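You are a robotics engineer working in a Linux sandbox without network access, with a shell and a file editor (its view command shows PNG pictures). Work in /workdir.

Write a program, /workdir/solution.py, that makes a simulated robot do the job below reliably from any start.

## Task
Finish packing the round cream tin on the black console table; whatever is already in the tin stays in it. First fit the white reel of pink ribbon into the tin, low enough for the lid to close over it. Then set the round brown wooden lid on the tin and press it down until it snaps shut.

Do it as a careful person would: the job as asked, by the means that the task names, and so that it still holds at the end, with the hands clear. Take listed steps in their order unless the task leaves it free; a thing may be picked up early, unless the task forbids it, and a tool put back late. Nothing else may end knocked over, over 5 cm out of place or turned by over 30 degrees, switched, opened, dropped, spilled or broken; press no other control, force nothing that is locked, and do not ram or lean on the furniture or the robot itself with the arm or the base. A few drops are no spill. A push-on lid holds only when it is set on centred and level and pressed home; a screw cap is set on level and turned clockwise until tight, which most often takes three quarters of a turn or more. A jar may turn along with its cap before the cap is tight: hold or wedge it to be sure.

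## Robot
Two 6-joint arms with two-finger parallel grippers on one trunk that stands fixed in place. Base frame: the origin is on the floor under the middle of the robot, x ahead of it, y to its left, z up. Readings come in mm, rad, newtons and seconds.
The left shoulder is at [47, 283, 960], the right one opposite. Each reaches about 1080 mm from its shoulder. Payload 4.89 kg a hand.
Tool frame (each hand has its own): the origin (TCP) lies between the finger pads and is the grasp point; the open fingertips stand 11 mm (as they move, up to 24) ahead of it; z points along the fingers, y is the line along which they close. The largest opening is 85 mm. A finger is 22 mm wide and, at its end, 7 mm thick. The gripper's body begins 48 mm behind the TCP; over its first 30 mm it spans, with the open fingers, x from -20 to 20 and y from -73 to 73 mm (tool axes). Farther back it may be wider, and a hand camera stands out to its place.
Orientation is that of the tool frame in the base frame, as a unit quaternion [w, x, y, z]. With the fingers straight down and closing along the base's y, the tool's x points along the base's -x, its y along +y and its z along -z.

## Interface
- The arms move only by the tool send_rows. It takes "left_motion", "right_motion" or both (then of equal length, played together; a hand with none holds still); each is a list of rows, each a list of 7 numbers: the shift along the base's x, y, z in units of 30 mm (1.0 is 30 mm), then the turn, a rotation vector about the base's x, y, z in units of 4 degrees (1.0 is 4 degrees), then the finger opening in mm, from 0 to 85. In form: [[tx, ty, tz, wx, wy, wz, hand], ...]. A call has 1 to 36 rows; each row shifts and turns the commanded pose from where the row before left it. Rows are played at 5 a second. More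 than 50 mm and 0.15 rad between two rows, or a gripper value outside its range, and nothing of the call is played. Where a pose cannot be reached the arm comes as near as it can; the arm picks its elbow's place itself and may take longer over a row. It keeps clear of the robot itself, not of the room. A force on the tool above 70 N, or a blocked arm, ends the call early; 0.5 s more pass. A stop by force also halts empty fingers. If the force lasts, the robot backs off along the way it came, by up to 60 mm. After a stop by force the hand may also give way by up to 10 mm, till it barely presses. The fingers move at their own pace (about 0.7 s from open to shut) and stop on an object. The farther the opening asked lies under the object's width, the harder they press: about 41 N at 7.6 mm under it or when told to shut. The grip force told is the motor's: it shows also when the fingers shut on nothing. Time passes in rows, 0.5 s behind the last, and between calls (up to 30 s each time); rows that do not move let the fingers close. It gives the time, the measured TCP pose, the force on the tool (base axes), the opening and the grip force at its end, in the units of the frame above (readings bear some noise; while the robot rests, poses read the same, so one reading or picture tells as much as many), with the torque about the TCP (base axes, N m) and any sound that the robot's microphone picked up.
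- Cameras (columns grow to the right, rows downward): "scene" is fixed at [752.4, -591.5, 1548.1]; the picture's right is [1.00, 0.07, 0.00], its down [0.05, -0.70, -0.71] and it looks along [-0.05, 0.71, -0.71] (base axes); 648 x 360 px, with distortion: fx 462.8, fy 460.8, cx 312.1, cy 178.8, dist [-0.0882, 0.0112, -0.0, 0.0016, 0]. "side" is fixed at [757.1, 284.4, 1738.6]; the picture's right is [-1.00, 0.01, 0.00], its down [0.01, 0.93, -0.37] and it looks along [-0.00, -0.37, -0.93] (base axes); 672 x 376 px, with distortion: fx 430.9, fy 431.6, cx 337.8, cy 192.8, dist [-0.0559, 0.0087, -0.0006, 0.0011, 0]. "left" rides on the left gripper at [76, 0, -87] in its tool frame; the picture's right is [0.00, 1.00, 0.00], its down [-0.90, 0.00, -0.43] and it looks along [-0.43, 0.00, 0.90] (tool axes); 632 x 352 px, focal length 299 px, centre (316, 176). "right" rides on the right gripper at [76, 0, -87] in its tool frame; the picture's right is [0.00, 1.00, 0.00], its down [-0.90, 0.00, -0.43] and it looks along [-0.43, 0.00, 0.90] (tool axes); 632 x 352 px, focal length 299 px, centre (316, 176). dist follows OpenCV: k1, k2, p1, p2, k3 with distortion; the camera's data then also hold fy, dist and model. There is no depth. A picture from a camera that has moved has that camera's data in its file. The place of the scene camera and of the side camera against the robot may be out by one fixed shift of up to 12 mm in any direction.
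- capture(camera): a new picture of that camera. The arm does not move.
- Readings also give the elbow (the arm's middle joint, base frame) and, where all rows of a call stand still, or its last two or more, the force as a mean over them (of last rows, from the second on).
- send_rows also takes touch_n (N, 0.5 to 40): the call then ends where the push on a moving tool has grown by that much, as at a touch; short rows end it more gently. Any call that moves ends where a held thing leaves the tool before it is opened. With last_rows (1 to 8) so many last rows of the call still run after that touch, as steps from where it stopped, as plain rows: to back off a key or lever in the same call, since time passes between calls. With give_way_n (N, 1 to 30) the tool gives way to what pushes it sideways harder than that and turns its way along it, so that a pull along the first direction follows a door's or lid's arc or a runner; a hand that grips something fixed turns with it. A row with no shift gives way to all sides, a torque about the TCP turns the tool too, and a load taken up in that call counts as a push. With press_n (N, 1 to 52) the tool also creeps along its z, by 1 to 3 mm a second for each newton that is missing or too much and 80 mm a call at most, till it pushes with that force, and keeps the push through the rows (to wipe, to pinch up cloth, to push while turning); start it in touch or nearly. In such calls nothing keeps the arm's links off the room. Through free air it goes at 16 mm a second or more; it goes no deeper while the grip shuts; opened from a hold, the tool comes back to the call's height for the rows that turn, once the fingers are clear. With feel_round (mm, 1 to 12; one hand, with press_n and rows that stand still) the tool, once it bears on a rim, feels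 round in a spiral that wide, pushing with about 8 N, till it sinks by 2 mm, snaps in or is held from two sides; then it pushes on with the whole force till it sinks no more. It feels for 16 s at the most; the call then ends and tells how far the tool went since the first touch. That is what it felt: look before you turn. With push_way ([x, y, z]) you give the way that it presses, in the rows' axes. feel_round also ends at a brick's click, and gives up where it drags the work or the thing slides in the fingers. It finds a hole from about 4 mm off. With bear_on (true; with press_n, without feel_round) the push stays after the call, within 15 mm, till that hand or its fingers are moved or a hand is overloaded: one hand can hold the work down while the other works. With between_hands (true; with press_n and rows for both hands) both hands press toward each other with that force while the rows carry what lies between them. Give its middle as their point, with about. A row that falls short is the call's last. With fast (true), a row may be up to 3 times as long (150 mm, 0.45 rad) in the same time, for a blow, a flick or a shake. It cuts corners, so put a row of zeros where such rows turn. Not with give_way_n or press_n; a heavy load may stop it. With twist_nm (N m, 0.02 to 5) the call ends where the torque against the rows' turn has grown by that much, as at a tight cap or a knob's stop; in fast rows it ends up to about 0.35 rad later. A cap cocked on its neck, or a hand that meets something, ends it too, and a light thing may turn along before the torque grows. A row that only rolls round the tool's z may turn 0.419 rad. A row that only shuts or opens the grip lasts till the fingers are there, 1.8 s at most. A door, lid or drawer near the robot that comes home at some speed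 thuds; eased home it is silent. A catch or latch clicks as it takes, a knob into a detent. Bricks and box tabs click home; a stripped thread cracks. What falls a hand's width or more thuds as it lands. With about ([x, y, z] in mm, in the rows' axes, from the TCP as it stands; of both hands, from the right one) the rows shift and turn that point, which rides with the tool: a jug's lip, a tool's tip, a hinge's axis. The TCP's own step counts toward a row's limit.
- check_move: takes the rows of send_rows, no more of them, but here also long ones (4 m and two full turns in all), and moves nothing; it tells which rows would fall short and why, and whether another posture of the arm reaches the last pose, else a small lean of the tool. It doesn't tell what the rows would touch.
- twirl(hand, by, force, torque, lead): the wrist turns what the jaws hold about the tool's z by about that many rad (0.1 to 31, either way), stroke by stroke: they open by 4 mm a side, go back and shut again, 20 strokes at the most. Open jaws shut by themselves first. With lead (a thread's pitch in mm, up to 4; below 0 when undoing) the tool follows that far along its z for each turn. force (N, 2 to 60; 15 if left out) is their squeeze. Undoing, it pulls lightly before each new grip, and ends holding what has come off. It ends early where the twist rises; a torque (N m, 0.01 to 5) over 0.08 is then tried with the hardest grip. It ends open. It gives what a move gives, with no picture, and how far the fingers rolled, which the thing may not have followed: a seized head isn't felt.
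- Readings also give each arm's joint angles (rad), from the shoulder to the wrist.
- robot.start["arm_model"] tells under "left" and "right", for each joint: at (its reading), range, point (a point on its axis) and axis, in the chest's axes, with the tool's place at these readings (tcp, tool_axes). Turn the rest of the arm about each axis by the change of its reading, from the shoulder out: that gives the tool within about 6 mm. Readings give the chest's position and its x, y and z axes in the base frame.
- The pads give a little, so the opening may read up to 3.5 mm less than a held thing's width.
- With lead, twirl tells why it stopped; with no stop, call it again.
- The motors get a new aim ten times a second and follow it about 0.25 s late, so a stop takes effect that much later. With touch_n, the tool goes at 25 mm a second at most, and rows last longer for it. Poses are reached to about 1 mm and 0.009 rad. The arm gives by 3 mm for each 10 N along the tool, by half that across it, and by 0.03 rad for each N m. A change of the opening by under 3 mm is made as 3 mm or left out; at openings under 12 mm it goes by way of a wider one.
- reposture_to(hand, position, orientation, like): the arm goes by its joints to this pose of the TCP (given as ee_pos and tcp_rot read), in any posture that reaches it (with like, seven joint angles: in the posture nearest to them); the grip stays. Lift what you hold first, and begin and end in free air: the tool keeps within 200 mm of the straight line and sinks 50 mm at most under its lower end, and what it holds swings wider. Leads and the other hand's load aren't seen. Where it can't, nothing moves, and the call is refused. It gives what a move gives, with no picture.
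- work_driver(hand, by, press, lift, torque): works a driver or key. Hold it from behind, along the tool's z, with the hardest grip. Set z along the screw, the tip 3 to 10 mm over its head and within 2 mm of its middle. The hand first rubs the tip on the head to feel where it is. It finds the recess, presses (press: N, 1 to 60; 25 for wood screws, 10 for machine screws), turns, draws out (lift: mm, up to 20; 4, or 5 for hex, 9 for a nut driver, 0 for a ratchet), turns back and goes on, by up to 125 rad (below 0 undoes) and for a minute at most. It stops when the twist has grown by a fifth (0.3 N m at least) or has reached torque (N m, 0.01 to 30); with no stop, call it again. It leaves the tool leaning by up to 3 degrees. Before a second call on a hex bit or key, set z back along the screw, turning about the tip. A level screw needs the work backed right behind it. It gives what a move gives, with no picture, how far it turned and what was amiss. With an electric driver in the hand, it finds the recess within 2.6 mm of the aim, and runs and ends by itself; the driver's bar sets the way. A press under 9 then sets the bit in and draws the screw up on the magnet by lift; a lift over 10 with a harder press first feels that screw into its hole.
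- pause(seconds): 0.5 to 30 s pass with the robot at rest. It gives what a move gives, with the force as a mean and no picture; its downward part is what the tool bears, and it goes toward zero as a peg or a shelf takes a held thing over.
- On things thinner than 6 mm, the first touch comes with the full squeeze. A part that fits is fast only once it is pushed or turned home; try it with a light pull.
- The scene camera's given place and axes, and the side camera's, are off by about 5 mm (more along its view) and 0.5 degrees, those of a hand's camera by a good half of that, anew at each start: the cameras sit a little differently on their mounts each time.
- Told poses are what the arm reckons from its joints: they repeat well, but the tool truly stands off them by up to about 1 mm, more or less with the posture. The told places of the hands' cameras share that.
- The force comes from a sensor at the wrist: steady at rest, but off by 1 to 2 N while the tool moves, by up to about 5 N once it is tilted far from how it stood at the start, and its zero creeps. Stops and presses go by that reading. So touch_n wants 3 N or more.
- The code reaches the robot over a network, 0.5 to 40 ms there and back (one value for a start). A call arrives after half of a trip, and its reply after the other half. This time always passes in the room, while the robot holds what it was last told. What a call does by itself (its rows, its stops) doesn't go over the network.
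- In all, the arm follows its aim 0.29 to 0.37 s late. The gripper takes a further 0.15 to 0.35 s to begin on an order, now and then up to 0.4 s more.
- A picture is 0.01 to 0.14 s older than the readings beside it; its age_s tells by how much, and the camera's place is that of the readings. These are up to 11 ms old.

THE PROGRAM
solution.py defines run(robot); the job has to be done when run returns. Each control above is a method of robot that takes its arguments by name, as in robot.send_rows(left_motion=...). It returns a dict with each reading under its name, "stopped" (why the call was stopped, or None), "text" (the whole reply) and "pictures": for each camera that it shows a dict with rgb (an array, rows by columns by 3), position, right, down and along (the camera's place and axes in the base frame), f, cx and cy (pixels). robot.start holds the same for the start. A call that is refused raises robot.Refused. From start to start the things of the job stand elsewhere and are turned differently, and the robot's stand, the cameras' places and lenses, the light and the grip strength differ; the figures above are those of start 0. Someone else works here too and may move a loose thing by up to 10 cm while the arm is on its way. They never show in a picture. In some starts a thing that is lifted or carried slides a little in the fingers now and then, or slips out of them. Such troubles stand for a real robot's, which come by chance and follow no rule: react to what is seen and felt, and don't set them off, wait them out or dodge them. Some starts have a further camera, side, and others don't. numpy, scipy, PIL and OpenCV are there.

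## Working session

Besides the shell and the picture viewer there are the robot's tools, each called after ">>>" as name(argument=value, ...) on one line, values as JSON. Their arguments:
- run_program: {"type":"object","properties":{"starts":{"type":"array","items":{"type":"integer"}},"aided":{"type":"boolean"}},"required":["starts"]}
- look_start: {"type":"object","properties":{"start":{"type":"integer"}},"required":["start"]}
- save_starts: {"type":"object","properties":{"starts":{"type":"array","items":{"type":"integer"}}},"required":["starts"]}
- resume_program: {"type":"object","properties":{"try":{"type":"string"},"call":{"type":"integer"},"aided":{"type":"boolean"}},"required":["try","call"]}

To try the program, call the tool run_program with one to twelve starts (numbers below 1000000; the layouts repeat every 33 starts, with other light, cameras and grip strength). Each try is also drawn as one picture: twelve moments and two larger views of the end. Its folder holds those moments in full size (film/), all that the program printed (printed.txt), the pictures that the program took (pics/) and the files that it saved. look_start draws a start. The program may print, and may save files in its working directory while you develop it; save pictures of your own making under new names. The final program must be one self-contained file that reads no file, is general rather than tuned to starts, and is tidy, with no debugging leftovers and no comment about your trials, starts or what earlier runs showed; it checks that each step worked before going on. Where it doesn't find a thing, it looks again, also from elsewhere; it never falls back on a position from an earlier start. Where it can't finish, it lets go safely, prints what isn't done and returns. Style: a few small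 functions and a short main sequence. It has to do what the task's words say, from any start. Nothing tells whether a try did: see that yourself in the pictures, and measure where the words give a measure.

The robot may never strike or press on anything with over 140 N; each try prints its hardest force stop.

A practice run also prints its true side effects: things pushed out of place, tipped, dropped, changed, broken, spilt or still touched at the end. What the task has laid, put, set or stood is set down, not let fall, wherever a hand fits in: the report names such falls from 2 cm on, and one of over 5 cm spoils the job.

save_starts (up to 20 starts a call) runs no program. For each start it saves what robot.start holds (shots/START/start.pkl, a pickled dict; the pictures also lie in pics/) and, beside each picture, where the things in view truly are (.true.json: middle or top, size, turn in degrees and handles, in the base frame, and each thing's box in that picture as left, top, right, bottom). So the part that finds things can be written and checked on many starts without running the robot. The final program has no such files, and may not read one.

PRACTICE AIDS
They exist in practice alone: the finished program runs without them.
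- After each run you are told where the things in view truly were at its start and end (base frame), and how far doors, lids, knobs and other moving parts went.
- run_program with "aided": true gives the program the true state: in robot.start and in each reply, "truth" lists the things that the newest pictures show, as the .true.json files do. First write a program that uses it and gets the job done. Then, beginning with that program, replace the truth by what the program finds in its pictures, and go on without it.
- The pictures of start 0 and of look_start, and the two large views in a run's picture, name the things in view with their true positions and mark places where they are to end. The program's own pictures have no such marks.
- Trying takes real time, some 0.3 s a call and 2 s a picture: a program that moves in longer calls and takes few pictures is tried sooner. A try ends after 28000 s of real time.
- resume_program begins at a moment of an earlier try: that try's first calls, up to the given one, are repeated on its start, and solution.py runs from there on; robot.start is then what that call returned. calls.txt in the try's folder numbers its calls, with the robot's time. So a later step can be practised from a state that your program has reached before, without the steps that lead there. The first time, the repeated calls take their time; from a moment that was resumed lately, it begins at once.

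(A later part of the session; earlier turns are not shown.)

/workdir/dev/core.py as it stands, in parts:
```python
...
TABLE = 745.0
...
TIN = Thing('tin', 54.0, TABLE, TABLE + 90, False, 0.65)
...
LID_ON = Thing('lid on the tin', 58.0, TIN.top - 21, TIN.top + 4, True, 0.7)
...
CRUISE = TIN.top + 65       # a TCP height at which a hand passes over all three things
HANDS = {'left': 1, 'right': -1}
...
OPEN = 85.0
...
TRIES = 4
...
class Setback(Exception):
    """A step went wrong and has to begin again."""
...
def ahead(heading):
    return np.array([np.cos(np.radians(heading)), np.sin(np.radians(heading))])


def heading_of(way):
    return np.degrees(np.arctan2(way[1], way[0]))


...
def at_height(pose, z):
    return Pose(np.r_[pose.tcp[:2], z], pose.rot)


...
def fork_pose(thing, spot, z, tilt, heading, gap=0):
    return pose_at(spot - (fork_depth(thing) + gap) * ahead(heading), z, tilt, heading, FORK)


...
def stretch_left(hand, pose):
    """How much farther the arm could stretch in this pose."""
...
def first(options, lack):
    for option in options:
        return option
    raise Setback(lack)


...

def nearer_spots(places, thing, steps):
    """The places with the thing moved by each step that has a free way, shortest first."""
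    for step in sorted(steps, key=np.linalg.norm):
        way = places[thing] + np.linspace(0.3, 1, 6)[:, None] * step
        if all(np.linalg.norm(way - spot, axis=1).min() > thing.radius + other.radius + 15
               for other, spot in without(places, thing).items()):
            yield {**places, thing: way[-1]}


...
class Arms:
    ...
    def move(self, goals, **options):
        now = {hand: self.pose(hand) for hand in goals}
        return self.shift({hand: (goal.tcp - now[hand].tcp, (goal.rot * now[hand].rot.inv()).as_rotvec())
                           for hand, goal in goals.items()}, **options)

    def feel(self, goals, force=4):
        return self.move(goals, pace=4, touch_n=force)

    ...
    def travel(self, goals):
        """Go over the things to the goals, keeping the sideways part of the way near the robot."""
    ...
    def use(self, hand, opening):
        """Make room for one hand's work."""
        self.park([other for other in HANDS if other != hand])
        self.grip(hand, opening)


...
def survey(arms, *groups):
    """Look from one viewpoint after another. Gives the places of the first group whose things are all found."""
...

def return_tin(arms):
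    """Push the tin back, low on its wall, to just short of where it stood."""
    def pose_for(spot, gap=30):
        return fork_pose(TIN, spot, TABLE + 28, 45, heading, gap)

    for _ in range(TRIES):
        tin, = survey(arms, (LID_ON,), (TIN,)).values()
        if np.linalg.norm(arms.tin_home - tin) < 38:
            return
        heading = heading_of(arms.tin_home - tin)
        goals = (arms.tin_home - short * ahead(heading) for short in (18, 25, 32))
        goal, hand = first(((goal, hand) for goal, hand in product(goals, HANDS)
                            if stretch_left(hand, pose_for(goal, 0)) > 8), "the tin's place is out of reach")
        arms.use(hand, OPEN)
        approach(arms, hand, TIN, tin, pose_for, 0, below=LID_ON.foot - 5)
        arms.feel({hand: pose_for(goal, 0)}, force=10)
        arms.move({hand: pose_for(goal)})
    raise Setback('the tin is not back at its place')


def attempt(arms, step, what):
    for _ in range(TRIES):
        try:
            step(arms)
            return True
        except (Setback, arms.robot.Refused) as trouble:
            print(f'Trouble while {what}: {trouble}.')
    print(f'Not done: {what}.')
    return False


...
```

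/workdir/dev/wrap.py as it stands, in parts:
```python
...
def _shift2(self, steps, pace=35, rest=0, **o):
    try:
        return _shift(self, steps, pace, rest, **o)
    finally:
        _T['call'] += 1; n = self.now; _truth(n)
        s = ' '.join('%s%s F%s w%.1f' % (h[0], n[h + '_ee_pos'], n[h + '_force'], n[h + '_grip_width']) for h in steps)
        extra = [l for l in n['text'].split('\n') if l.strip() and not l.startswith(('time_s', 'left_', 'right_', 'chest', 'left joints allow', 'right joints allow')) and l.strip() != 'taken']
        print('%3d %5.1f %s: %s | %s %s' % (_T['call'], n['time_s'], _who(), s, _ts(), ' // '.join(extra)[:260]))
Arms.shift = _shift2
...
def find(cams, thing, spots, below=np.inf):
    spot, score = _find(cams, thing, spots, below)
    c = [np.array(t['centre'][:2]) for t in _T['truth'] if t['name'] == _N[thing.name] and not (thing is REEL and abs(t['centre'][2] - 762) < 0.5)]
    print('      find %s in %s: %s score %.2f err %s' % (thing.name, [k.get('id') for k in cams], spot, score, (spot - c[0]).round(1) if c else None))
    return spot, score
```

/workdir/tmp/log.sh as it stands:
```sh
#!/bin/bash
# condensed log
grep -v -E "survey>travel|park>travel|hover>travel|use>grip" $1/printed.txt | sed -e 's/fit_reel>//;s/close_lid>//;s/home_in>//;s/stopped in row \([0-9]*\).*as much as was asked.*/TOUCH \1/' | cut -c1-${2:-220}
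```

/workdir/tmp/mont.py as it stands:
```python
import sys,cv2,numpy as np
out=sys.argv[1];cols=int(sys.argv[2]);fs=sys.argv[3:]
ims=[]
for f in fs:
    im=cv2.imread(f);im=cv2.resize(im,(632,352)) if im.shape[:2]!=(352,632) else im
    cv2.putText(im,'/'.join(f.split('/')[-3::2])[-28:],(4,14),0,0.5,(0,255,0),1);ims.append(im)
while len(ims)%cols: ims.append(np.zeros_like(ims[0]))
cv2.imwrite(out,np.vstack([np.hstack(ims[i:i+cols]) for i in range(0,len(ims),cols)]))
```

```bash
cd /workdir && ls runs/012_start28 runs/008_start5; grep -il "side effect" -r runs --include=*.txt | head; for s in 28 2 5; do ls runs/012_start$s/pics/*.png | tail -3; done; ls runs/012_start16/pics/*.png | tail -4; tmp/log.sh runs/012_start28 240 | sed -n 1,30p
```

```text
runs/008_start5:
calls.txt
film
film.png
pics
printed.txt
solution.py

runs/012_start28:
calls.txt
film
film.png
looks.jsonl
pics
printed.txt
solution.py
runs/012_start28/pics/192_left.png
runs/012_start28/pics/193_right.png
runs/012_start28/pics/200_left.png
runs/012_start2/pics/247_right.png
runs/012_start2/pics/254_right.png
runs/012_start2/pics/256_right.png
runs/012_start5/pics/184_left.png
runs/012_start5/pics/185_right.png
runs/012_start5/pics/193_left.png
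runs/012_start16/pics/165_left.png
runs/012_start16/pics/166_right.png
runs/012_start16/pics/169_left.png
runs/012_start16/pics/170_right.png
      find tin in ['003_left']: [1075.  178.] score 0.84 err [-4.  1.]
      find tin in ['004_right']: [1079.  179.] score 0.49 err [0. 2.]
      find lid in ['003_left']: [ 928.25 -117.75] score 0.95 err [-1.8  2.2]
      find lid in ['004_right']: [ 930.25 -119.5 ] score 0.96 err [0.2 0.5]
      find reel in ['003_left']: [825.   240.25] score 0.99 err [-2.   0.2]
      find reel in ['004_right']: [1070.5   311.25] score 0.65 err [243.5  71.2]
      find tin in ['011_left']: [1078.5   177.25] score 0.65 err [-0.5  0.2]
      find tin in ['013_left']: [1078.75  176.75] score 0.62 err [-0.2 -0.2]
 14  20.3 arrange>fetch_tin: l[1051.0, 133.2, 872.1] F[0.2, 0.7, -3.0] w35.5 | eel[827, 240, 758] tin[1079, 177, 790]y29 lid[930, -120, 757] 
 15  23.0 arrange>fetch_tin>feel: l[1051.1, 131.2, 832.1] F[0.0, 0.4, -2.5] w35.5 | eel[827, 240, 758] tin[1079, 177, 790]y29 lid[930, -120, 757] 
 16  24.6 arrange>fetch_tin>grip: l[1051.1, 131.1, 832.1] F[0.3, -0.1, -1.8] w8.2 | eel[827, 240, 758] tin[1077, 174, 790]y29 lid[930, -120, 757] 
 17  25.9 arrange>fetch_tin: l[1051.0, 133.6, 840.2] F[-0.3, 0.9, -3.4] w8.2 | eel[827, 240, 758] tin[1077, 176, 799]~1y29 eel[1077, 176, 771]~1 lid[930, -120, 757] 
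 18  29.4 arrange>fetch_tin: l[927.5, 84.0, 841.1] F[0.8, 0.6, -3.2] w8.2 | eel[827, 240, 758] tin[954, 127, 799]~1y29 eel[954, 127, 771]~1 lid[930, -120, 757] 
 19  30.8 arrange>fetch_tin>feel: l[927.7, 84.2, 832.2] F[0.3, 1.1, -1.4] w8.2 | eel[827, 240, 758] tin[954, 127, 791]~1y29 eel[954, 127, 763]~1 lid[930, -120, 757] TOUCH 3
 20  32.5 arrange>fetch_tin>grip: l[927.7, 84.2, 832.2] F[-0.2, 0.9, -1.5] w35.9 | eel[827, 240, 758] tin[954, 127, 790]y29 lid[930, -120, 757] 
 21  33.6 arrange>fetch_tin>rise: l[927.4, 84.1, 899.2] F[0.8, 0.6, -2.7] w35.9 | eel[827, 240, 758] tin[954, 127, 790]y29 lid[930, -120, 757] 
      find tin in ['024_left']: [951.75 128.  ] score 0.98 err [-2.2  1. ]
      find tin in ['025_right']: [955.  127.5] score 0.91 err [1.  0.5]
      find lid in ['024_left']: [ 928.  -117.5] score 0.95 err [-2.   2.5]
      find lid in ['025_right']: [ 930.25 -119.75] score 0.95 err [0.2 0.2]
      find reel in ['024_left']: [825.25 240.75] score 0.99 err [-1.8  0.8]
      find reel in ['025_right']: [1087.    329.25] score 0.43 err [260.   89.2]
      find reel in ['032_left']: [898.25 276.5 ] score 0.82 err [-12.8  -5.5]
      find reel in ['037_left']: [910.25 282.  ] score 0.98 err [-0.8  0. ]
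      find reel in ['039_left']: [910. 282.] score 0.98 err [-1.  0.]
 40  57.8 put_reel>feel: l[906.2, 282.9, 776.2] F[0.0, 0.6, -0.8] w84.6 | eel[911, 282, 758] tin[954, 127, 790]y29 lid[930, -120, 757] 
 41  60.1 put_reel>grip: l[906.2, 282.9, 776.4] F[0.1, 0.3, -0.4] w75.7 | eel[911, 282, 758] tin[954, 127, 790]y29 lid[930, -120, 757] 
      find tin in ['046_left']: [953.25 127.5 ] score 0.95 err [-0.8  0.5]
      find tin in ['048_left']: [953.25 127.5 ] score 0.95 err [-0.8  0.5]
 49  70.2 put_reel>feel: l[949.7, 128.7, 844.6] F[-0.4, -0.6, 0.1] w75.7 | eel[954, 127, 826] tin[954, 127, 790]y29 lid[930, -120, 757] TOUCH 12
```

View /workdir/runs/012_start28/film.png

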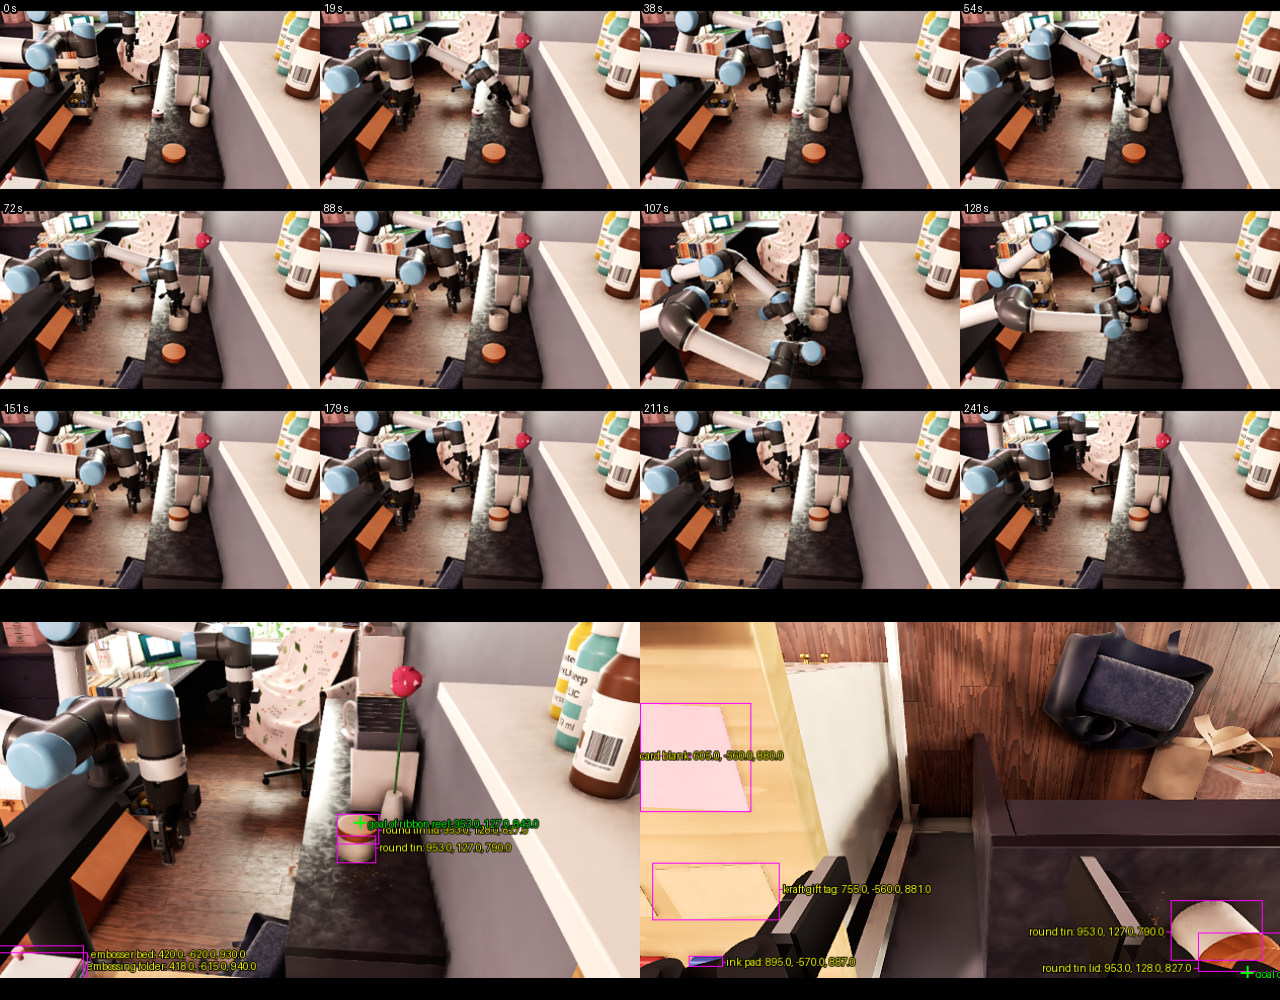

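```bash
cd /workdir && ls runs/012_start28/film | head -20; python3 tmp/mont.py tmp/m.png 2 runs/012_start28/pics/200_left.png runs/012_start2/pics/256_right.png runs/012_start5/pics/193_left.png runs/012_start16/pics/165_left.png runs/012_start16/pics/169_left.png runs/012_start28/pics/192_left.png
```

```text
00_0s.png
01_19s.png
02_38s.png
03_54s.png
04_72s.png
05_88s.png
06_107s.png
07_128s.png
08_151s.png
09_179s.png
10_211s.png
11_241s.png
```

View /workdir/tmp/m.png

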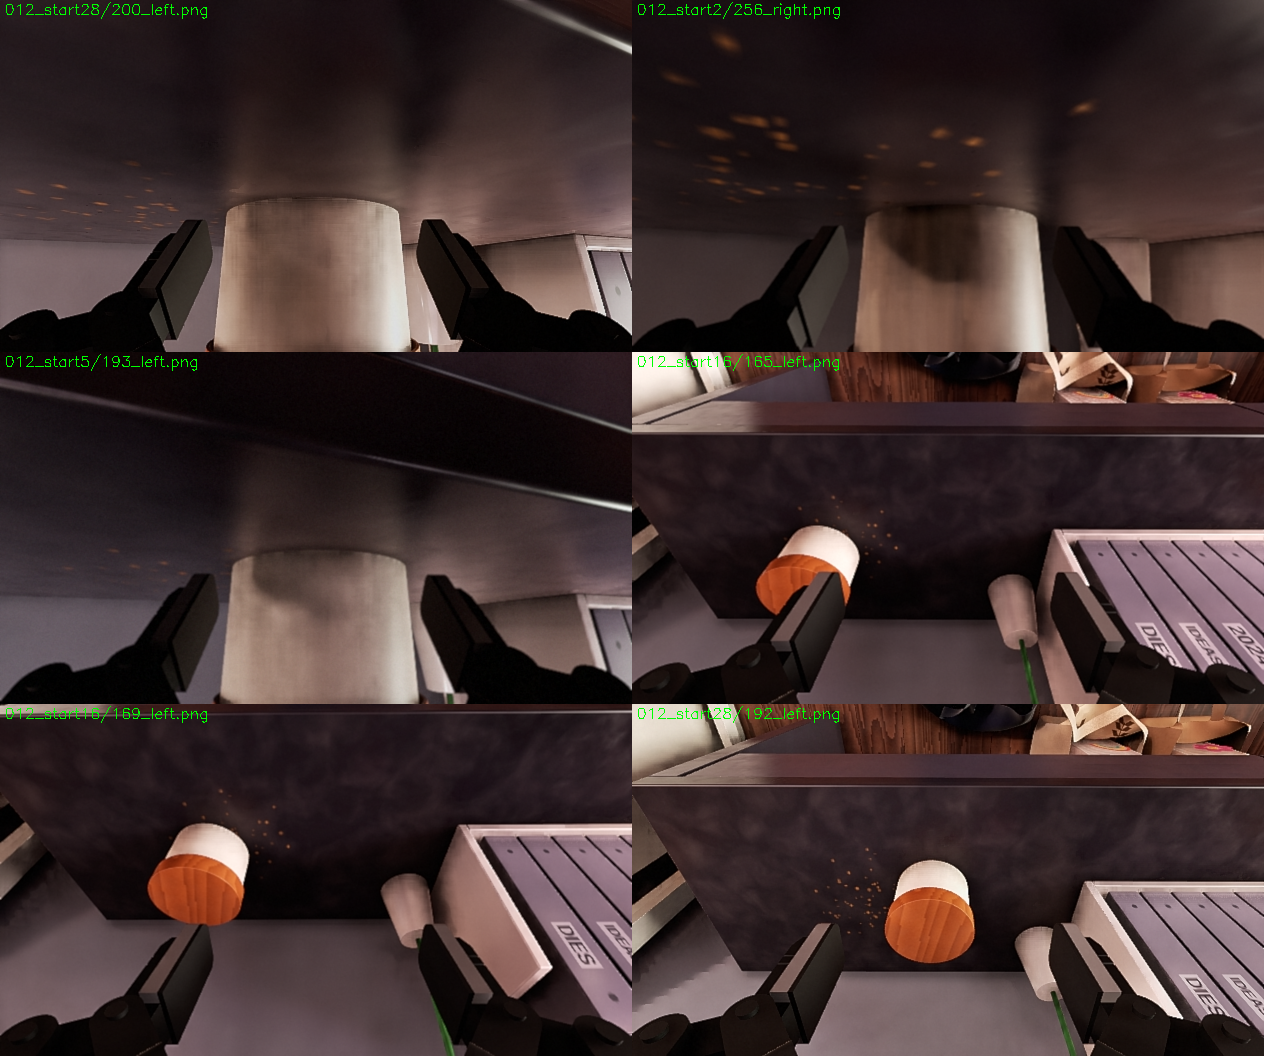

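```bash
cd /workdir && cat tmp/plan.py; sed -n 1,80p dev/body.py
```

```text
import sys,time;sys.path.insert(0,'dev')
import body
from core import *
def rep(name,poses,d,w=85,**kw):
    sl=1e9;cl=(1e9,'')
    for h,p in poses.items():
        for q in (p,at_height(p,CRUISE)):
            k,o=body.clear(h,q.tcp,q.rot,d,w,**kw); sl=min(sl,k)
            for n,(v,part) in o.items(): cl=min(cl,(v,n[:2]+'-'+part[:3]))
    return ' | %s s%3d c%3d %s'%(name,sl,*cl)
for k in range(33):
    l=body.L[str(k)];P={t:np.array(l[t.name],float) for t in(TIN,LID,REEL)};d=l['d'];t0=time.time();o='%2d'%k
    if not tin_in_reach(P):
        steps = [step for step in grid(np.zeros(2), 150, 10) if abs(step[1]) <= -step[0] * 0.8]
        M=first((m for m in nearer_spots(P,TIN,steps) if tin_in_reach(m,8)),'x')
        hand='left' if P[TIN][1]>0 else 'right';hd=bearing(hand,P[TIN])-HANDS[hand]*15
        o+=' fetch %s'%(M[TIN]-P[TIN])+rep('pinch',{hand:pose_at(P[TIN]+52*ahead(hd-HANDS[hand]*90),829,45,hd,PAD)},d,36)
        hd=heading_of(P[TIN]-M[TIN]);goal=P[TIN]-18*ahead(hd);hand='left' if goal[1]>0 else 'right'
        o+=rep('push',{hand:fork_pose(TIN,goal,773,45,hd)},d)+'\n  '
        P=M
    h,t,s=next(reel_grips(P))
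    o+=' %s %d %d'%(h[0],t,s)+rep('reel',{h:reel_pose(h,P[REEL],TABLE,t,s)},d,tin=P[TIN])+rep('in',{h:reel_pose(h,P[TIN],TIN.top-16,t)},d)
    P=without(P,REEL)
    if not any(lifting_headings(P)):
        steps = [step for step in grid(np.zeros(2), 90, 10) if step[0] <= 0 and abs(step[1]) <= 30]
        M=next((m for m in nearer_spots(P,LID,steps) if any(lifting_headings(m,6))),None)
        if M is None: print(o,'NO LID');continue
        o+=' SLIDE %s'%(M[LID]-P[LID]);P=M
    g=next(lifting_headings(P));o+=rep('lid@%d'%g,clamp_poses(P[LID],TABLE,g,CLAMP_GAP),d,tin=P[TIN])
    g=next(seating_headings(P[TIN],-6));o+=rep('seat@%d'%g,clamp_poses(P[TIN],LID_ON.foot,g),d)
    print(o,round(time.time()-t0,1))
import numpy as np,json
from scipy.spatial.transform import Rotation as Rot
BASE={'left':np.array([60,420,960.]),'right':np.array([60,-420,960.])}
DOWN=Rot.from_quat([0,1,0,0])
def ori(t,az): return Rot.from_euler('yz',[-t,az],degrees=True)*DOWN
def skeleton(hand,p,R,w=85):
    z=R.apply([0,0,1]);p=np.array(p,float)
    W=p-242*z; w0=W-BASE[hand]; s=1 if hand=='left' else -1
    az=np.arctan2(w0[1],w0[0])+s*np.arcsin(134/np.hypot(*w0[:2]))
    u=np.array([np.cos(az),np.sin(az),0]); n=np.array([-u[1],u[0],0])
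    a=np.cross(z,n);a/=np.linalg.norm(a)
    V=W-100*a; out=n*s; Vo=V+127*out
    v=V-BASE[hand]; d=np.hypot(v@u,v[2]); sl=817-d
    d=min(d,816.9); al=np.arctan2(v[2],v@u)+np.arccos((425**2+d*d-392**2)/(2*425*d))
    E=BASE[hand]+425*(u*np.cos(al)+np.array([0,0,np.sin(al)]))
    S=[]
    def cap(A,B,r,name):
        for k in np.linspace(0,1,max(2,int(np.linalg.norm(B-A)/15))): S.append((A+(B-A)*k,r,name))
    h=w/2
    for sg in(-1,1):
        for P,r in(([0,sg*(h+3),2],12),([0,sg*(h+9),-18],14),([0,sg*(h+12),-40],16),([0,sg*55,-62],20),([0,sg*25,-70],24)): S.append((p+R.apply(P),r,'finger'))
    cap(p-110*z,W-15*z,43,'wrist3'); S.append((p+R.apply([76,0,-103]),30,'cam'));S.append((p+R.apply([-35,0,-108]),28,'box'))
    cap(W,V-15*a,42,'wrist2');cap(V,Vo+15*out,42,'wrist1');cap(Vo,E,40,'fore')
    return S,sl
def cyl(P,c,r,z1):
    a=np.hypot(P[:,0]-c[0],P[:,1]-c[1])-r;b=P[:,2]-z1
    return np.where((a>0)&(b>0),np.hypot(a,b),np.maximum(a,b))
def box(P,lo,hi):
    q=np.maximum(np.array(lo)-P,P-np.array(hi))
def clear(hand,p,R,d,w=85,tin=None,lid=None):
    S,sl=skeleton(hand,p,R,w);P=np.array([s[0] for s in S]);r=np.array([s[1] for s in S]);dx,dy=d
    v=(1020+dx,210+dy)
    O={'vase':np.minimum(cyl(P,v,40,860),cyl(P,v,12,1200)),'flower':np.linalg.norm(P-[*v,1205],axis=1)-50,
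       'rack':np.minimum(box(P,[884+dx,258+dy,700],[1200+dx,900,965]),box(P,[895+dx,275+dy,700],[1200+dx,900,1017])),
       'craft':box(P,[200,-2000,0],[1300,-555+dy,885]),'wall':1110+dx-P[:,0]}
    if tin is not None:O['tin']=cyl(P,tin,54,835)
    if lid is not None:O['lid']=cyl(P,lid,58,770)
    out={k:(float((o-r).min()),S[int((o-r).argmin())][2]) for k,o in O.items()}
    return sl,out
L=json.load(open('/workdir/tmp/layouts.json'))
```

```bash
cd /workdir && python3 - <<'E'
p='dev/core.py'; s=open(p).read()
a=s.index("def return_tin(arms):"); b=s.index("def attempt(")
s=s[:a]+'''def return_tin(arms):
    """Push the tin back with the open fingers, low on its wall, to just short of where it stood."""
    for _ in range(TRIES):
        tin, = survey(arms, (LID_ON,), (TIN,)).values()
        if np.linalg.norm(arms.tin_home - tin) < 38:
            return
        hand, heading, goal = first(pushes(tin, arms.tin_home), "the tin's place is out of reach")
        arms.use(hand, OPEN)
        arms.travel({hand: at_height(push_pose(tin, heading, 20), CRUISE)})
        if not arms.feel({hand: push_pose(tin, heading, 20)}):
            arms.move({hand: push_pose(tin, heading)}, pace=5)
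            arms.feel({hand: push_pose(goal, heading)}, force=10)
            arms.move({hand: push_pose(goal, heading, 20)})
    raise Setback('the tin is not back at its place')


'''+s[b:]
a=s.index("def nearer_spots(")
s=s[:a]+'''def push_pose(spot, heading, gap=0):
    return fork_pose(TIN, spot, TABLE + 28, 45, heading, gap)


def pushes(tin, home):
    """Hands, headings and goals for a push that ends short of the place `home`, nearest to it first."""
    way = heading_of(home - tin)
    for short, swing, hand in product((18, 25, 32), (0, 15, -15, 30, -30), HANDS):
        goal = home - short * ahead(way)
        if stretch_left(hand, push_pose(goal, way + swing)) > 10:
            yield hand, way + swing, goal


'''+s[a:]
open(p,'w').write(s)
p='tmp/plan.py'; s=open(p).read()
s=s.replace("""hd=heading_of(P[TIN]-M[TIN]);goal=P[TIN]-18*ahead(hd);hand='left' if goal[1]>0 else 'right'""","hand,hd,goal=next(pushes(M[TIN],P[TIN]));o+=' %s way%d hd%d short%d'%(hand[0],heading_of(P[TIN]-M[TIN]),hd,np.linalg.norm(goal-P[TIN]))")
open(p,'w').write(s)
E
python3 tmp/plan.py
```

```text
 0 l 25 0 | reel s166 c111 ra-fin | in s 12 c161 ra-wri SLIDE [-20. -20.] | lid@25 s 27 c 19 ti-fin | seat@10 s 46 c135 cr-wri 0.0
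 1 l 25 0 | reel s186 c 98 ti-fin | in s 27 c 89 ra-wri | lid@25 s106 c 28 cr-wri | seat@10 s 48 c 73 ra-wri 0.0
 2 fetch [-60. -30.] | pinch s 27 c  6 ra-wri r way26 hd26 short17 | push s 22 c 80 wa-fin
   l 30 0 | reel s175 c 65 ra-fin | in s 28 c 34 ra-wri | lid@25 s 82 c 33 cr-wri | seat@10 s  7 c 20 va-fin 0.1
 3 l 15 0 | reel s200 c 48 ra-box | in s105 c129 ra-wri | lid@25 s 82 c 33 cr-wri | seat@10 s144 c 95 ra-fin 0.0
 4 fetch [-60. -40.] | pinch s 91 c 60 ra-wri l way33 hd33 short17 | push s 55 c107 wa-fin
   l 15 0 | reel s239 c 59 ra-box | in s 31 c 68 ra-wri | lid@25 s104 c 23 cr-wri | seat@10 s 10 c 51 va-fin 0.1
 5 fetch [-90. -40.] | pinch s 35 c112 ra-wri l way23 hd23 short18 | push s 24 c161 va-fin
   l 20 0 | reel s114 c 47 ra-fin | in s 25 c152 ra-wri | lid@20 s 25 c 15 cr-wri | seat@10 s 11 c135 ra-wri 0.1
 6 l 25 0 | reel s237 c 87 ra-fin | in s 23 c133 ra-wri | lid@25 s 57 c 17 ti-fin | seat@10 s 59 c123 ra-wri 0.0
 7 fetch [-20.   0.] | pinch s 50 c153 wa-fin l way0 hd0 short18 | push s 48 c168 ra-wri
   r 30 0 | reel s112 c 93 ti-fin | in s 23 c141 wa-fin | lid@25 s 42 c 32 cr-wri | seat@10 s 25 c 82 ra-wri 0.0
 8 l 20 0 | reel s168 c 42 ra-box | in s 17 c 80 ra-wri | lid@25 s 42 c 32 cr-wri | seat@10 s 26 c 56 ra-wri 0.0
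 9 l 20 0 | reel s251 c 63 ra-box | in s 33 c 54 ra-wri | lid@25 s106 c 28 cr-wri | seat@10 s 19 c 40 va-fin 0.0
10 r 30 0 | reel s150 c 73 ti-fin | in s 23 c126 wa-fin | lid@25 s 42 c 32 cr-wri | seat@10 s 16 c 57 ra-wri 0.0
11 l 20 0 | reel s272 c 83 ra-box | in s 16 c 50 ra-wri | lid@25 s106 c 28 cr-wri | seat@10 s 12 c 42 va-fin 0.0
12 l 20 0 | reel s116 c 48 ti-fin | in s 20 c134 ra-wri | lid@25 s 54 c 23 cr-wri | seat@10 s 31 c128 ra-wri 0.0
13 l 15 0 | reel s139 c 48 ra-fin | in s 38 c128 ra-wri | lid@25 s 57 c 28 cr-wri | seat@10 s 70 c124 ra-wri 0.0
14 l 20 0 | reel s137 c 63 ra-fin | in s 30 c153 ra-wri | lid@20 s 25 c 15 cr-wri | seat@10 s 10 c131 ra-wri 0.0
15 fetch [-20.   0.] | pinch s 55 c 89 ra-wri l way0 hd0 short18 | push s 83 c122 va-fin
   l 30 0 | reel s223 c110 ra-fin | in s 28 c 78 ra-wri | lid@25 s 42 c 32 cr-wri | seat@10 s  8 c 52 ra-wri 0.0
16 fetch [-70.  50.] | pinch s 26 c 96 wa-fin r way-35 hd-20 short18 | push s 18 c119 wa-fin
   r 25 0 | reel s133 c 88 ti-fin | in s 12 c137 wa-fin | lid@25 s 57 c 28 cr-wri | seat@10 s 27 c 81 ra-wri 0.0
17 l 15 0 | reel s207 c 27 ra-box | in s105 c160 ra-wri | lid@25 s104 c 10 ti-fin | seat@10 s128 c149 cr-wri 0.0
18 l 15 0 | reel s238 c 66 ra-box | in s100 c133 ra-wri | lid@25 s106 c 28 cr-wri | seat@10 s125 c121 ra-fin 0.0
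19 fetch [-10.   0.] | pinch s 58 c 93 ra-wri l way0 hd0 short18 | push s 84 c132 va-fin
   l 30 0 | reel s190 c 84 ra-fin | in s 21 c 74 ra-wri | lid@25 s 42 c 32 cr-wri | seat@10 s  7 c 56 va-fin 0.0
20 l 15 0 | reel s160 c 31 ra-box | in s 32 c 94 va-fin | lid@25 s 57 c 28 cr-wri | seat@10 s 23 c 66 ra-wri 0.0
21 fetch [-30.   0.] | pinch s 40 c155 wa-fin l way0 hd0 short18 | push s 63 c187 ra-wri
   l 30 0 | reel s239 c 82 ra-fin | in s 20 c112 ra-wri | lid@25 s 57 c 28 cr-wri | seat@10 s 29 c 99 ra-wri 0.0
22 l 15 0 | reel s146 c 42 ra-fin | in s 14 c111 ra-wri | lid@25 s 57 c 28 cr-wri | seat@10 s 48 c109 ra-wri 0.0
23 l 20 0 | reel s211 c 77 ra-box | in s 15 c112 ra-wri | lid@25 s 54 c 23 cr-wri | seat@5 s 18 c 90 ra-wri 0.0
24 r 25 0 | reel s 64 c 92 ti-fin | in s 21 c146 wa-fin | lid@25 s 42 c 32 cr-wri | seat@10 s 36 c 79 ra-wri 0.0
25 fetch [-20.   0.] | pinch s 62 c 97 wa-fin l way0 hd0 short18 | push s 19 c141 wa-fin
   r 25 0 | reel s 35 c 78 ra-box | in s 17 c 87 wa-fin | lid@25 s 82 c 33 cr-wri | seat@10 s 29 c 19 ra-wri 0.0
26 l 15 0 | reel s157 c 64 ra-fin | in s 47 c181 ra-wri SLIDE [-10. -30.] | lid@35 s 23 c 16 ti-fin | seat@10 s134 c130 cr-wri 0.0
27 l 15 0 | reel s168 c 74 ra-fin | in s 21 c 99 ra-wri | lid@25 s 42 c 32 cr-wri | seat@10 s 62 c 89 ra-wri 0.0
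28 fetch [-120.  -50.] | pinch s 34 c 52 ra-wri l way22 hd22 short17 | push s 33 c 81 va-fin
   l 15 0 | reel s187 c 95 ti-fin | in s 31 c105 ra-wri | lid@25 s 54 c 23 cr-wri | seat@10 s  9 c 82 ra-wri 0.1
29 l 15 0 | reel s210 c 71 ra-fin | in s 22 c 78 ra-wri | lid@25 s104 c 23 cr-wri | seat@10 s 17 c 65 va-fin 0.0
30 r 25 0 | reel s 67 c111 ra-fin | in s 32 c109 wa-fin | lid@25 s 82 c 33 cr-wri | seat@10 s 48 c 44 ra-wri 0.0
31 r 15 0 | reel s 98 c 81 ti-fin | in s 45 c152 wa-box | lid@25 s 82 c 24 ti-fin | seat@10 s 94 c 86 ra-wri 0.0
32 fetch [-40.   0.] | pinch s 61 c 68 ra-wri l way0 hd0 short18 | push s 92 c140 ra-wri
   l 20 0 | reel s208 c115 ra-fin | in s 14 c 88 ra-wri | lid@25 s104 c 23 cr-wri | seat@10 s  9 c 68 ra-wri 0.0
```

```bash
cd /workdir && python3 - <<'E'
p='dev/wrap.py'; s=open(p).read()
s=s.replace("_N = {","""import builtins as _b
def _log(m):
    with open('log.txt', 'a') as f: f.write(m + '\\n')
def print(m):
    _log('!!! ' + m); _b.print(m)
_N = {""",1)
s=s.replace("        print('%3d","        _log('%3d").replace("    print('      find","    _log('      find")
open(p,'w').write(s)
E
sed -i 's#$1/printed.txt#$1/log.txt#' tmp/log.sh; cat dev/core.py dev/wrap.py > solution.py
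```

```text
(no output)
```

>>> run_program(starts=[61,49,35,38,37,58,33,43,57,50,47,65], aided=true)

```text
start 61: the program ran to its end; ended at 208 s after 140 calls; force stops 0; side effects: none; picture: runs/013_start61/film.png
truly, at the start (base frame, mm): ribbon reel middle [827.0, 240.0, 758.0], turned -5.0 degrees; round tin middle [1079.0, 177.0, 790.0], turned 29.0 degrees
truly, at the end (base frame, mm): ribbon reel middle [1062.0, 167.0, 788.0], turned -8.0 degrees; round tin middle [1062.0, 169.0, 790.0], turned 24.0 degrees; card blank middle [605.0, -560.0, 880.0], turned -93.0 degrees; kraft gift tag middle [755.0, -560.0, 881.0], turned -86.0 degrees
truly, parts that move: near console drawer slides from 0 (shut) to 240 (open) mm: 0 at the start, 0 to 0 on the way, 0 at the end

start 49: the program ran to its end; ended at 217 s after 167 calls; force stops 0; side effects: none; picture: runs/013_start49/film.png
truly, at the start (base frame, mm): ribbon reel middle [832.0, 12.0, 758.0], turned -51.0 degrees; round tin middle [1070.0, -113.0, 790.0], turned -179.0 degrees; card blank middle [605.0, -610.0, 880.0], turned -93.0 degrees; embossing folder middle [418.0, -665.0, 940.0], turned to -0.0 degrees (shut 0.0, open 105.0); embosser bed middle [420.0, -670.0, 930.0], slid to -1.0 (shut -1.0, open 237.0); kraft gift tag middle [755.0, -610.0, 881.0], turned -86.0 degrees
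truly, at the end (base frame, mm): ribbon reel middle [1055.0, -102.0, 788.0], turned -58.0 degrees; round tin middle [1055.0, -101.0, 790.0], turned -173.0 degrees; card blank middle [605.0, -610.0, 880.0], turned -93.0 degrees; kraft gift tag middle [755.0, -610.0, 881.0], turned -86.0 degrees; embossing folder middle [418.0, -665.0, 940.0], turned to -0.0 degrees (shut 0.0, open 105.0); embosser bed middle [420.0, -670.0, 930.0], slid to -1.0 (shut -1.0, open 237.0)
truly, parts that move: embossing folder turns from 0 (shut) to 105 (open) degrees: -0 at the start, -0 to -0 on the way, -0 at the end; embosser bed slides from -1 (shut) to 237 (open) mm: -1 at the start, -1 to -1 on the way, -1 at the end; near console drawer slides from 0 (shut) to 240 (open) mm: 0 at the start, 0 to 0 on the way, 0 at the end
Trouble while fitting the reel into the tin: the tin is gone from its place.
Trouble while fitting the reel into the tin: the tin is gone from its place.
Trouble while fitting the reel into the tin: the tin is gone from its place.
Trouble while fitting the reel into the tin: the tin is gone from its place.
Not done: fitting the reel into the tin.

start 35: the program ran to its end; ended at 205 s after 144 calls; force stops 0; side effects: none; picture: runs/013_start35/film.png
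truly, at the start (base frame, mm): ribbon reel middle [866.0, 115.0, 758.0], turned -20.0 degrees; round tin middle [1054.0, 69.0, 790.0], turned -114.0 degrees
truly, at the end (base frame, mm): ribbon reel middle [1038.0, 57.0, 788.0], turned -19.0 degrees; round tin middle [1037.0, 59.0, 790.0], turned -116.0 degrees; card blank middle [555.0, -660.0, 880.0], turned -93.0 degrees; kraft gift tag middle [705.0, -660.0, 881.0], turned -86.0 degrees; paper flower vase middle [1020.0, 210.0, 996.0], turned 0.0 degrees; ring binder middle [1003.0, 312.0, 887.0], turned -88.0 degrees; ring binder middle [1001.0, 360.0, 887.0], turned -88.0 degrees; ring binder middle [1000.0, 407.0, 887.0], turned -88.0 degrees
truly, parts that move: near console drawer slides from 0 (shut) to 240 (open) mm: 0 at the start, 0 to 0 on the way, 0 at the end

start 38: the program ran to its end; ended at 257 s after 251 calls; force stops 0; side effects: round tin was pushed out of place; ribbon is still touched; round tin is still touched; picture: runs/013_start38/film.png
truly, at the start (base frame, mm): ribbon reel middle [932.0, 277.0, 758.0], turned 10.0 degrees; round tin middle [1064.0, 126.0, 790.0], turned 125.0 degrees
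truly, at the end (base frame, mm): ribbon reel middle [597.0, 300.0, 1032.0], turned 22.0 degrees; round tin middle [585.0, 300.0, 1014.0], turned 136.0 degrees; ribbon reel middle [582.0, 298.0, 986.0], turned 134.0 degrees; card blank middle [655.0, -560.0, 880.0], turned -93.0 degrees; embossing folder middle [468.0, -615.0, 940.0], turned to -0.0 degrees (shut 0.0, open 105.0); embosser bed middle [470.0, -620.0, 930.0], slid to -1.0 (shut -1.0, open 237.0); kraft gift tag middle [805.0, -560.0, 881.0], turned -86.0 degrees
truly, parts that move: embossing folder turns from 0 (shut) to 105 (open) degrees: -0 at the start, -0 to -0 on the way, -0 at the end; embosser bed slides from -1 (shut) to 237 (open) mm: -1 at the start, -1 to -1 on the way, -1 at the end; near console drawer slides from 0 (shut) to 240 (open) mm: 0 at the start, 0 to 0 on the way, 0 at the end
Trouble while closing the lid: not all of these were found: tin, lid.
Trouble while closing the lid: not all of these were found: tin, lid.
Trouble while closing the lid: not all of these were found: tin, lid.
Trouble while closing the lid: not all of these were found: tin, lid.
Not done: closing the lid.
Trouble while putting the tin back: not all of these were found: lid on the tin.
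Trouble while putting the tin back: not all of these were found: lid on the tin.
Trouble while putting the tin back: not all of these were found: lid on the tin.
Trouble while putting the tin back: not all of these were found: lid on the tin.
Not done: putting the tin back.

start 37: the program ran to its end; ended at 200 s after 137 calls; force stops 0; side effects: none; picture: runs/013_start37/film.png
truly, at the start (base frame, mm): ribbon reel middle [795.0, 405.0, 758.0], turned -124.0 degrees; round tin middle [1018.0, 166.0, 790.0], turned -130.0 degrees; card blank middle [555.0, -560.0, 880.0], turned -93.0 degrees
truly, at the end (base frame, mm): ribbon reel middle [1002.0, 158.0, 788.0], turned -135.0 degrees; round tin middle [1000.0, 158.0, 790.0], turned -128.0 degrees; card blank middle [555.0, -560.0, 880.0], turned -93.0 degrees; kraft gift tag middle [705.0, -560.0, 881.0], turned -86.0 degrees; ink pad middle [845.0, -570.0, 887.0], turned -90.0 degrees; embossing folder middle [368.0, -615.0, 940.0], turned to -0.0 degrees (shut 0.0, open 105.0); embosser bed middle [370.0, -620.0, 930.0], slid to -1.0 (shut -1.0, open 237.0); paper flower vase middle [1020.0, 310.0, 996.0], turned 0.0 degrees; ring binder middle [990.0, 415.0, 887.0], turned -90.0 degrees; kraft gift tag middle [705.0, -700.0, 881.0], turned -90.0 degrees
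truly, parts that move: near console drawer slides from 0 (shut) to 240 (open) mm: 0 at the start, 0 to 0 on the way, 0 at the end; embossing folder turns from 0 (shut) to 105 (open) degrees: -0 at the start, -0 to -0 on the way, -0 at the end; embosser bed slides from -1 (shut) to 237 (open) mm: -1 at the start, -1 to -1 on the way, -1 at the end

start 58: the program ran to its end; ended at 131 s after 104 calls; force stops 0; side effects: none; picture: runs/013_start58/film.png
truly, at the start (base frame, mm): ribbon reel middle [806.0, 220.0, 758.0], turned 41.0 degrees; round tin middle [1020.0, -76.0, 790.0], turned 68.0 degrees; round tin lid middle [880.0, -220.0, 757.0], turned 0.0 degrees; card blank middle [555.0, -660.0, 880.0], turned -93.0 degrees
truly, at the end (base frame, mm): ribbon reel middle [1020.0, -78.0, 788.0], turned 26.0 degrees; round tin middle [1019.0, -78.0, 790.0], turned 67.0 degrees; card blank middle [555.0, -660.0, 880.0], turned -93.0 degrees; round tin lid middle [880.0, -220.0, 757.0], turned 0.0 degrees; kraft gift tag middle [705.0, -660.0, 881.0], turned -86.0 degrees; ring binder middle [990.0, 315.0, 887.0], turned -90.0 degrees; ring binder middle [990.0, 362.0, 887.0], turned -90.0 degrees; paper flower vase middle [1020.0, 210.0, 996.0], turned 0.0 degrees; ring binder middle [990.0, 410.0, 887.0], turned -90.0 degrees
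truly, parts that move: near console drawer slides from 0 (shut) to 240 (open) mm: 0 at the start, 0 to 0 on the way, 0 at the end
Trouble while fitting the reel into the tin: the tin is gone from its place.
Trouble while fitting the reel into the tin: the tin is gone from its place.
Trouble while fitting the reel into the tin: the tin is gone from its place.
Trouble while fitting the reel into the tin: the tin is gone from its place.
Not done: fitting the reel into the tin.

start 33: the program ran to its end; ended at 174 s after 117 calls; force stops 0; side effects: none; picture: runs/013_start33/film.png
truly, at the start (base frame, mm): ribbon reel middle [879.0, 186.0, 758.0], turned 81.0 degrees; round tin middle [969.0, -11.0, 790.0], turned 48.0 degrees; card blank middle [655.0, -610.0, 880.0], turned -93.0 degrees; kraft gift tag middle [805.0, -610.0, 881.0], turned -86.0 degrees; embossing folder middle [468.0, -665.0, 940.0], turned to -0.0 degrees (shut 0.0, open 105.0); embosser bed middle [470.0, -670.0, 930.0], slid to -1.0 (shut -1.0, open 237.0)
truly, at the end (base frame, mm): ribbon reel middle [967.0, -12.0, 788.0], turned 73.0 degrees; round tin middle [967.0, -11.0, 790.0], turned 49.0 degrees; card blank middle [655.0, -610.0, 880.0], turned -93.0 degrees; embossing folder middle [468.0, -665.0, 940.0], turned to -0.0 degrees (shut 0.0, open 105.0); kraft gift tag middle [805.0, -610.0, 881.0], turned -86.0 degrees; embosser bed middle [470.0, -670.0, 930.0], slid to -1.0 (shut -1.0, open 237.0)
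truly, parts that move: embossing folder turns from 0 (shut) to 105 (open) degrees: -0 at the start, -0 to -0 on the way, -0 at the end; embosser bed slides from -1 (shut) to 237 (open) mm: -1 at the start, -1 to -1 on the way, -1 at the end; near console drawer slides from 0 (shut) to 240 (open) mm: 0 at the start, 0 to 0 on the way, 0 at the end

start 43: the program ran to its end; ended at 139 s after 109 calls; force stops 0; side effects: none; picture: runs/013_start43/film.png
truly, at the start (base frame, mm): ribbon reel middle [860.0, -37.0, 758.0], turned -153.0 degrees; round tin middle [1013.0, -75.0, 790.0], turned -166.0 degrees; card blank middle [605.0, -660.0, 880.0], turned -93.0 degrees; kraft gift tag middle [755.0, -660.0, 881.0], turned -86.0 degrees; ink pad middle [895.0, -670.0, 887.0], turned -90.0 degrees; kraft gift tag middle [755.0, -800.0, 881.0], turned -90.0 degrees
truly, at the end (base frame, mm): ribbon reel middle [1030.0, -61.0, 811.0], turned -2.0 degrees; round tin middle [1017.0, -69.0, 790.0], turned -171.0 degrees; card blank middle [605.0, -660.0, 880.0], turned -93.0 degrees; kraft gift tag middle [755.0, -660.0, 881.0], turned -86.0 degrees; round tin lid middle [930.0, -220.0, 757.0], turned 0.0 degrees
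truly, parts that move: near console drawer slides from 0 (shut) to 240 (open) mm: 0 at the start, 0 to 0 on the way, 0 at the end
Trouble while fitting the reel into the tin: the tin is gone from its place.
Trouble while fitting the reel into the tin: the tin is gone from its place.
Trouble while fitting the reel into the tin: the tin is gone from its place.
Trouble while fitting the reel into the tin: the tin is gone from its place.
Not done: fitting the reel into the tin.

start 57: the program ran to its end; ended at 131 s after 97 calls; force stops 0; side effects: none; picture: runs/013_start57/film.png
truly, at the start (base frame, mm): ribbon reel middle [858.0, 103.0, 758.0], turned 118.0 degrees; round tin middle [991.0, -64.0, 790.0], turned -158.0 degrees
truly, at the end (base frame, mm): ribbon reel middle [989.0, -64.0, 788.0], turned 105.0 degrees; round tin middle [990.0, -64.0, 790.0], turned -158.0 degrees; card blank middle [605.0, -660.0, 880.0], turned -93.0 degrees; kraft gift tag middle [755.0, -660.0, 881.0], turned -86.0 degrees
truly, parts that move: near console drawer slides from 0 (shut) to 240 (open) mm: 0 at the start, 0 to 0 on the way, 0 at the end

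start 50: the program ran to its end; ended at 128 s after 97 calls; force stops 0; side effects: none; picture: runs/013_start50/film.png
truly, at the start (base frame, mm): ribbon reel middle [827.0, 384.0, 758.0], turned -95.0 degrees; round tin middle [856.0, 68.0, 790.0], turned 71.0 degrees; paper flower vase middle [1020.0, 310.0, 996.0], turned 0.0 degrees; ring binder middle [990.0, 415.0, 887.0], turned -90.0 degrees
truly, at the end (base frame, mm): ribbon reel middle [857.0, 70.0, 788.0], turned -117.0 degrees; round tin middle [855.0, 69.0, 790.0], turned 71.0 degrees; card blank middle [555.0, -560.0, 880.0], turned -93.0 degrees; kraft gift tag middle [705.0, -560.0, 881.0], turned -86.0 degrees; ink pad middle [845.0, -570.0, 887.0], turned -90.0 degrees; round tin lid middle [855.0, 69.0, 826.0], turned -14.0 degrees; embossing folder middle [368.0, -615.0, 940.0], turned to -0.0 degrees (shut 0.0, open 105.0); embosser bed middle [370.0, -620.0, 930.0], slid to -1.0 (shut -1.0, open 237.0); paper flower vase middle [1020.0, 310.0, 996.0], turned 0.0 degrees; ring binder middle [990.0, 415.0, 887.0], turned -90.0 degrees; ribbon reel middle [856.0, 69.0, 762.0], turned 71.0 degrees
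truly, parts that move: near console drawer slides from 0 (shut) to 240 (open) mm: 0 at the start, 0 to 0 on the way, 0 at the end; embossing folder turns from 0 (shut) to 105 (open) degrees: -0 at the start, -0 to -0 on the way, -0 at the end; embosser bed slides from -1 (shut) to 237 (open) mm: -1 at the start, -1 to -1 on the way, -1 at the end

start 47: the program ran to its end; ended at 165 s after 120 calls; force stops 0; side effects: none; picture: runs/013_start47/film.png
truly, at the start (base frame, mm): ribbon reel middle [910.0, 290.0, 758.0], turned 92.0 degrees; round tin middle [971.0, 95.0, 790.0], turned -120.0 degrees
truly, at the end (base frame, mm): ribbon reel middle [913.0, 106.0, 806.0], turned 38.0 degrees; round tin middle [922.0, 100.0, 790.0], turned -120.0 degrees; card blank middle [655.0, -560.0, 880.0], turned -93.0 degrees; embossing folder middle [468.0, -615.0, 940.0], turned to -0.0 degrees (shut 0.0, open 105.0); embosser bed middle [470.0, -620.0, 930.0], slid to -1.0 (shut -1.0, open 237.0); kraft gift tag middle [805.0, -560.0, 881.0], turned -86.0 degrees; round tin lid middle [922.0, 100.0, 827.0], turned -12.0 degrees
truly, parts that move: embossing folder turns from 0 (shut) to 105 (open) degrees: -0 at the start, -0 to -0 on the way, -0 at the end; embosser bed slides from -1 (shut) to 237 (open) mm: -1 at the start, -1 to -1 on the way, -1 at the end; near console drawer slides from 0 (shut) to 240 (open) mm: 0 at the start, 0 to 0 on the way, 0 at the end
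Trouble while fitting the reel into the tin: the tin is gone from its place.

start 65: the program ran to its end; ended at 77 s after 50 calls; force stops 0; side effects: none; picture: runs/013_start65/film.png
truly, at the start (base frame, mm): ribbon reel middle [814.0, 188.0, 758.0], turned 127.0 degrees; round tin middle [1020.0, 73.0, 790.0], turned -147.0 degrees; card blank middle [555.0, -560.0, 880.0], turned -93.0 degrees
truly, at the end (base frame, mm): ribbon reel middle [814.0, 188.0, 758.0], turned 127.0 degrees; round tin middle [1020.0, 73.0, 790.0], turned -147.0 degrees; card blank middle [555.0, -560.0, 880.0], turned -93.0 degrees; kraft gift tag middle [705.0, -560.0, 881.0], turned -86.0 degrees; ink pad middle [845.0, -570.0, 887.0], turned -90.0 degrees; embossing folder middle [368.0, -615.0, 940.0], turned to -0.0 degrees (shut 0.0, open 105.0); embosser bed middle [370.0, -620.0, 930.0], slid to -1.0 (shut -1.0, open 237.0); paper flower vase middle [1020.0, 310.0, 996.0], turned 0.0 degrees; ring binder middle [990.0, 415.0, 887.0], turned -90.0 degrees; round tin lid middle [880.0, -120.0, 757.0], turned 0.0 degrees; kraft gift tag middle [705.0, -700.0, 881.0], turned -90.0 degrees
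truly, parts that move: near console drawer slides from 0 (shut) to 240 (open) mm: 0 at the start, 0 to 0 on the way, 0 at the end; embossing folder turns from 0 (shut) to 105 (open) degrees: -0 at the start, -0 to -0 on the way, -0 at the end; embosser bed slides from -1 (shut) to 237 (open) mm: -1 at the start, -1 to -1 on the way, -1 at the end
Trouble while fitting the reel into the tin: the tin is gone from its place.
Trouble while fitting the reel into the tin: the tin is gone from its place.
Trouble while fitting the reel into the tin: the tin is gone from its place.
Trouble while fitting the reel into the tin: the tin is gone from its place.
Not done: fitting the reel into the tin.
```

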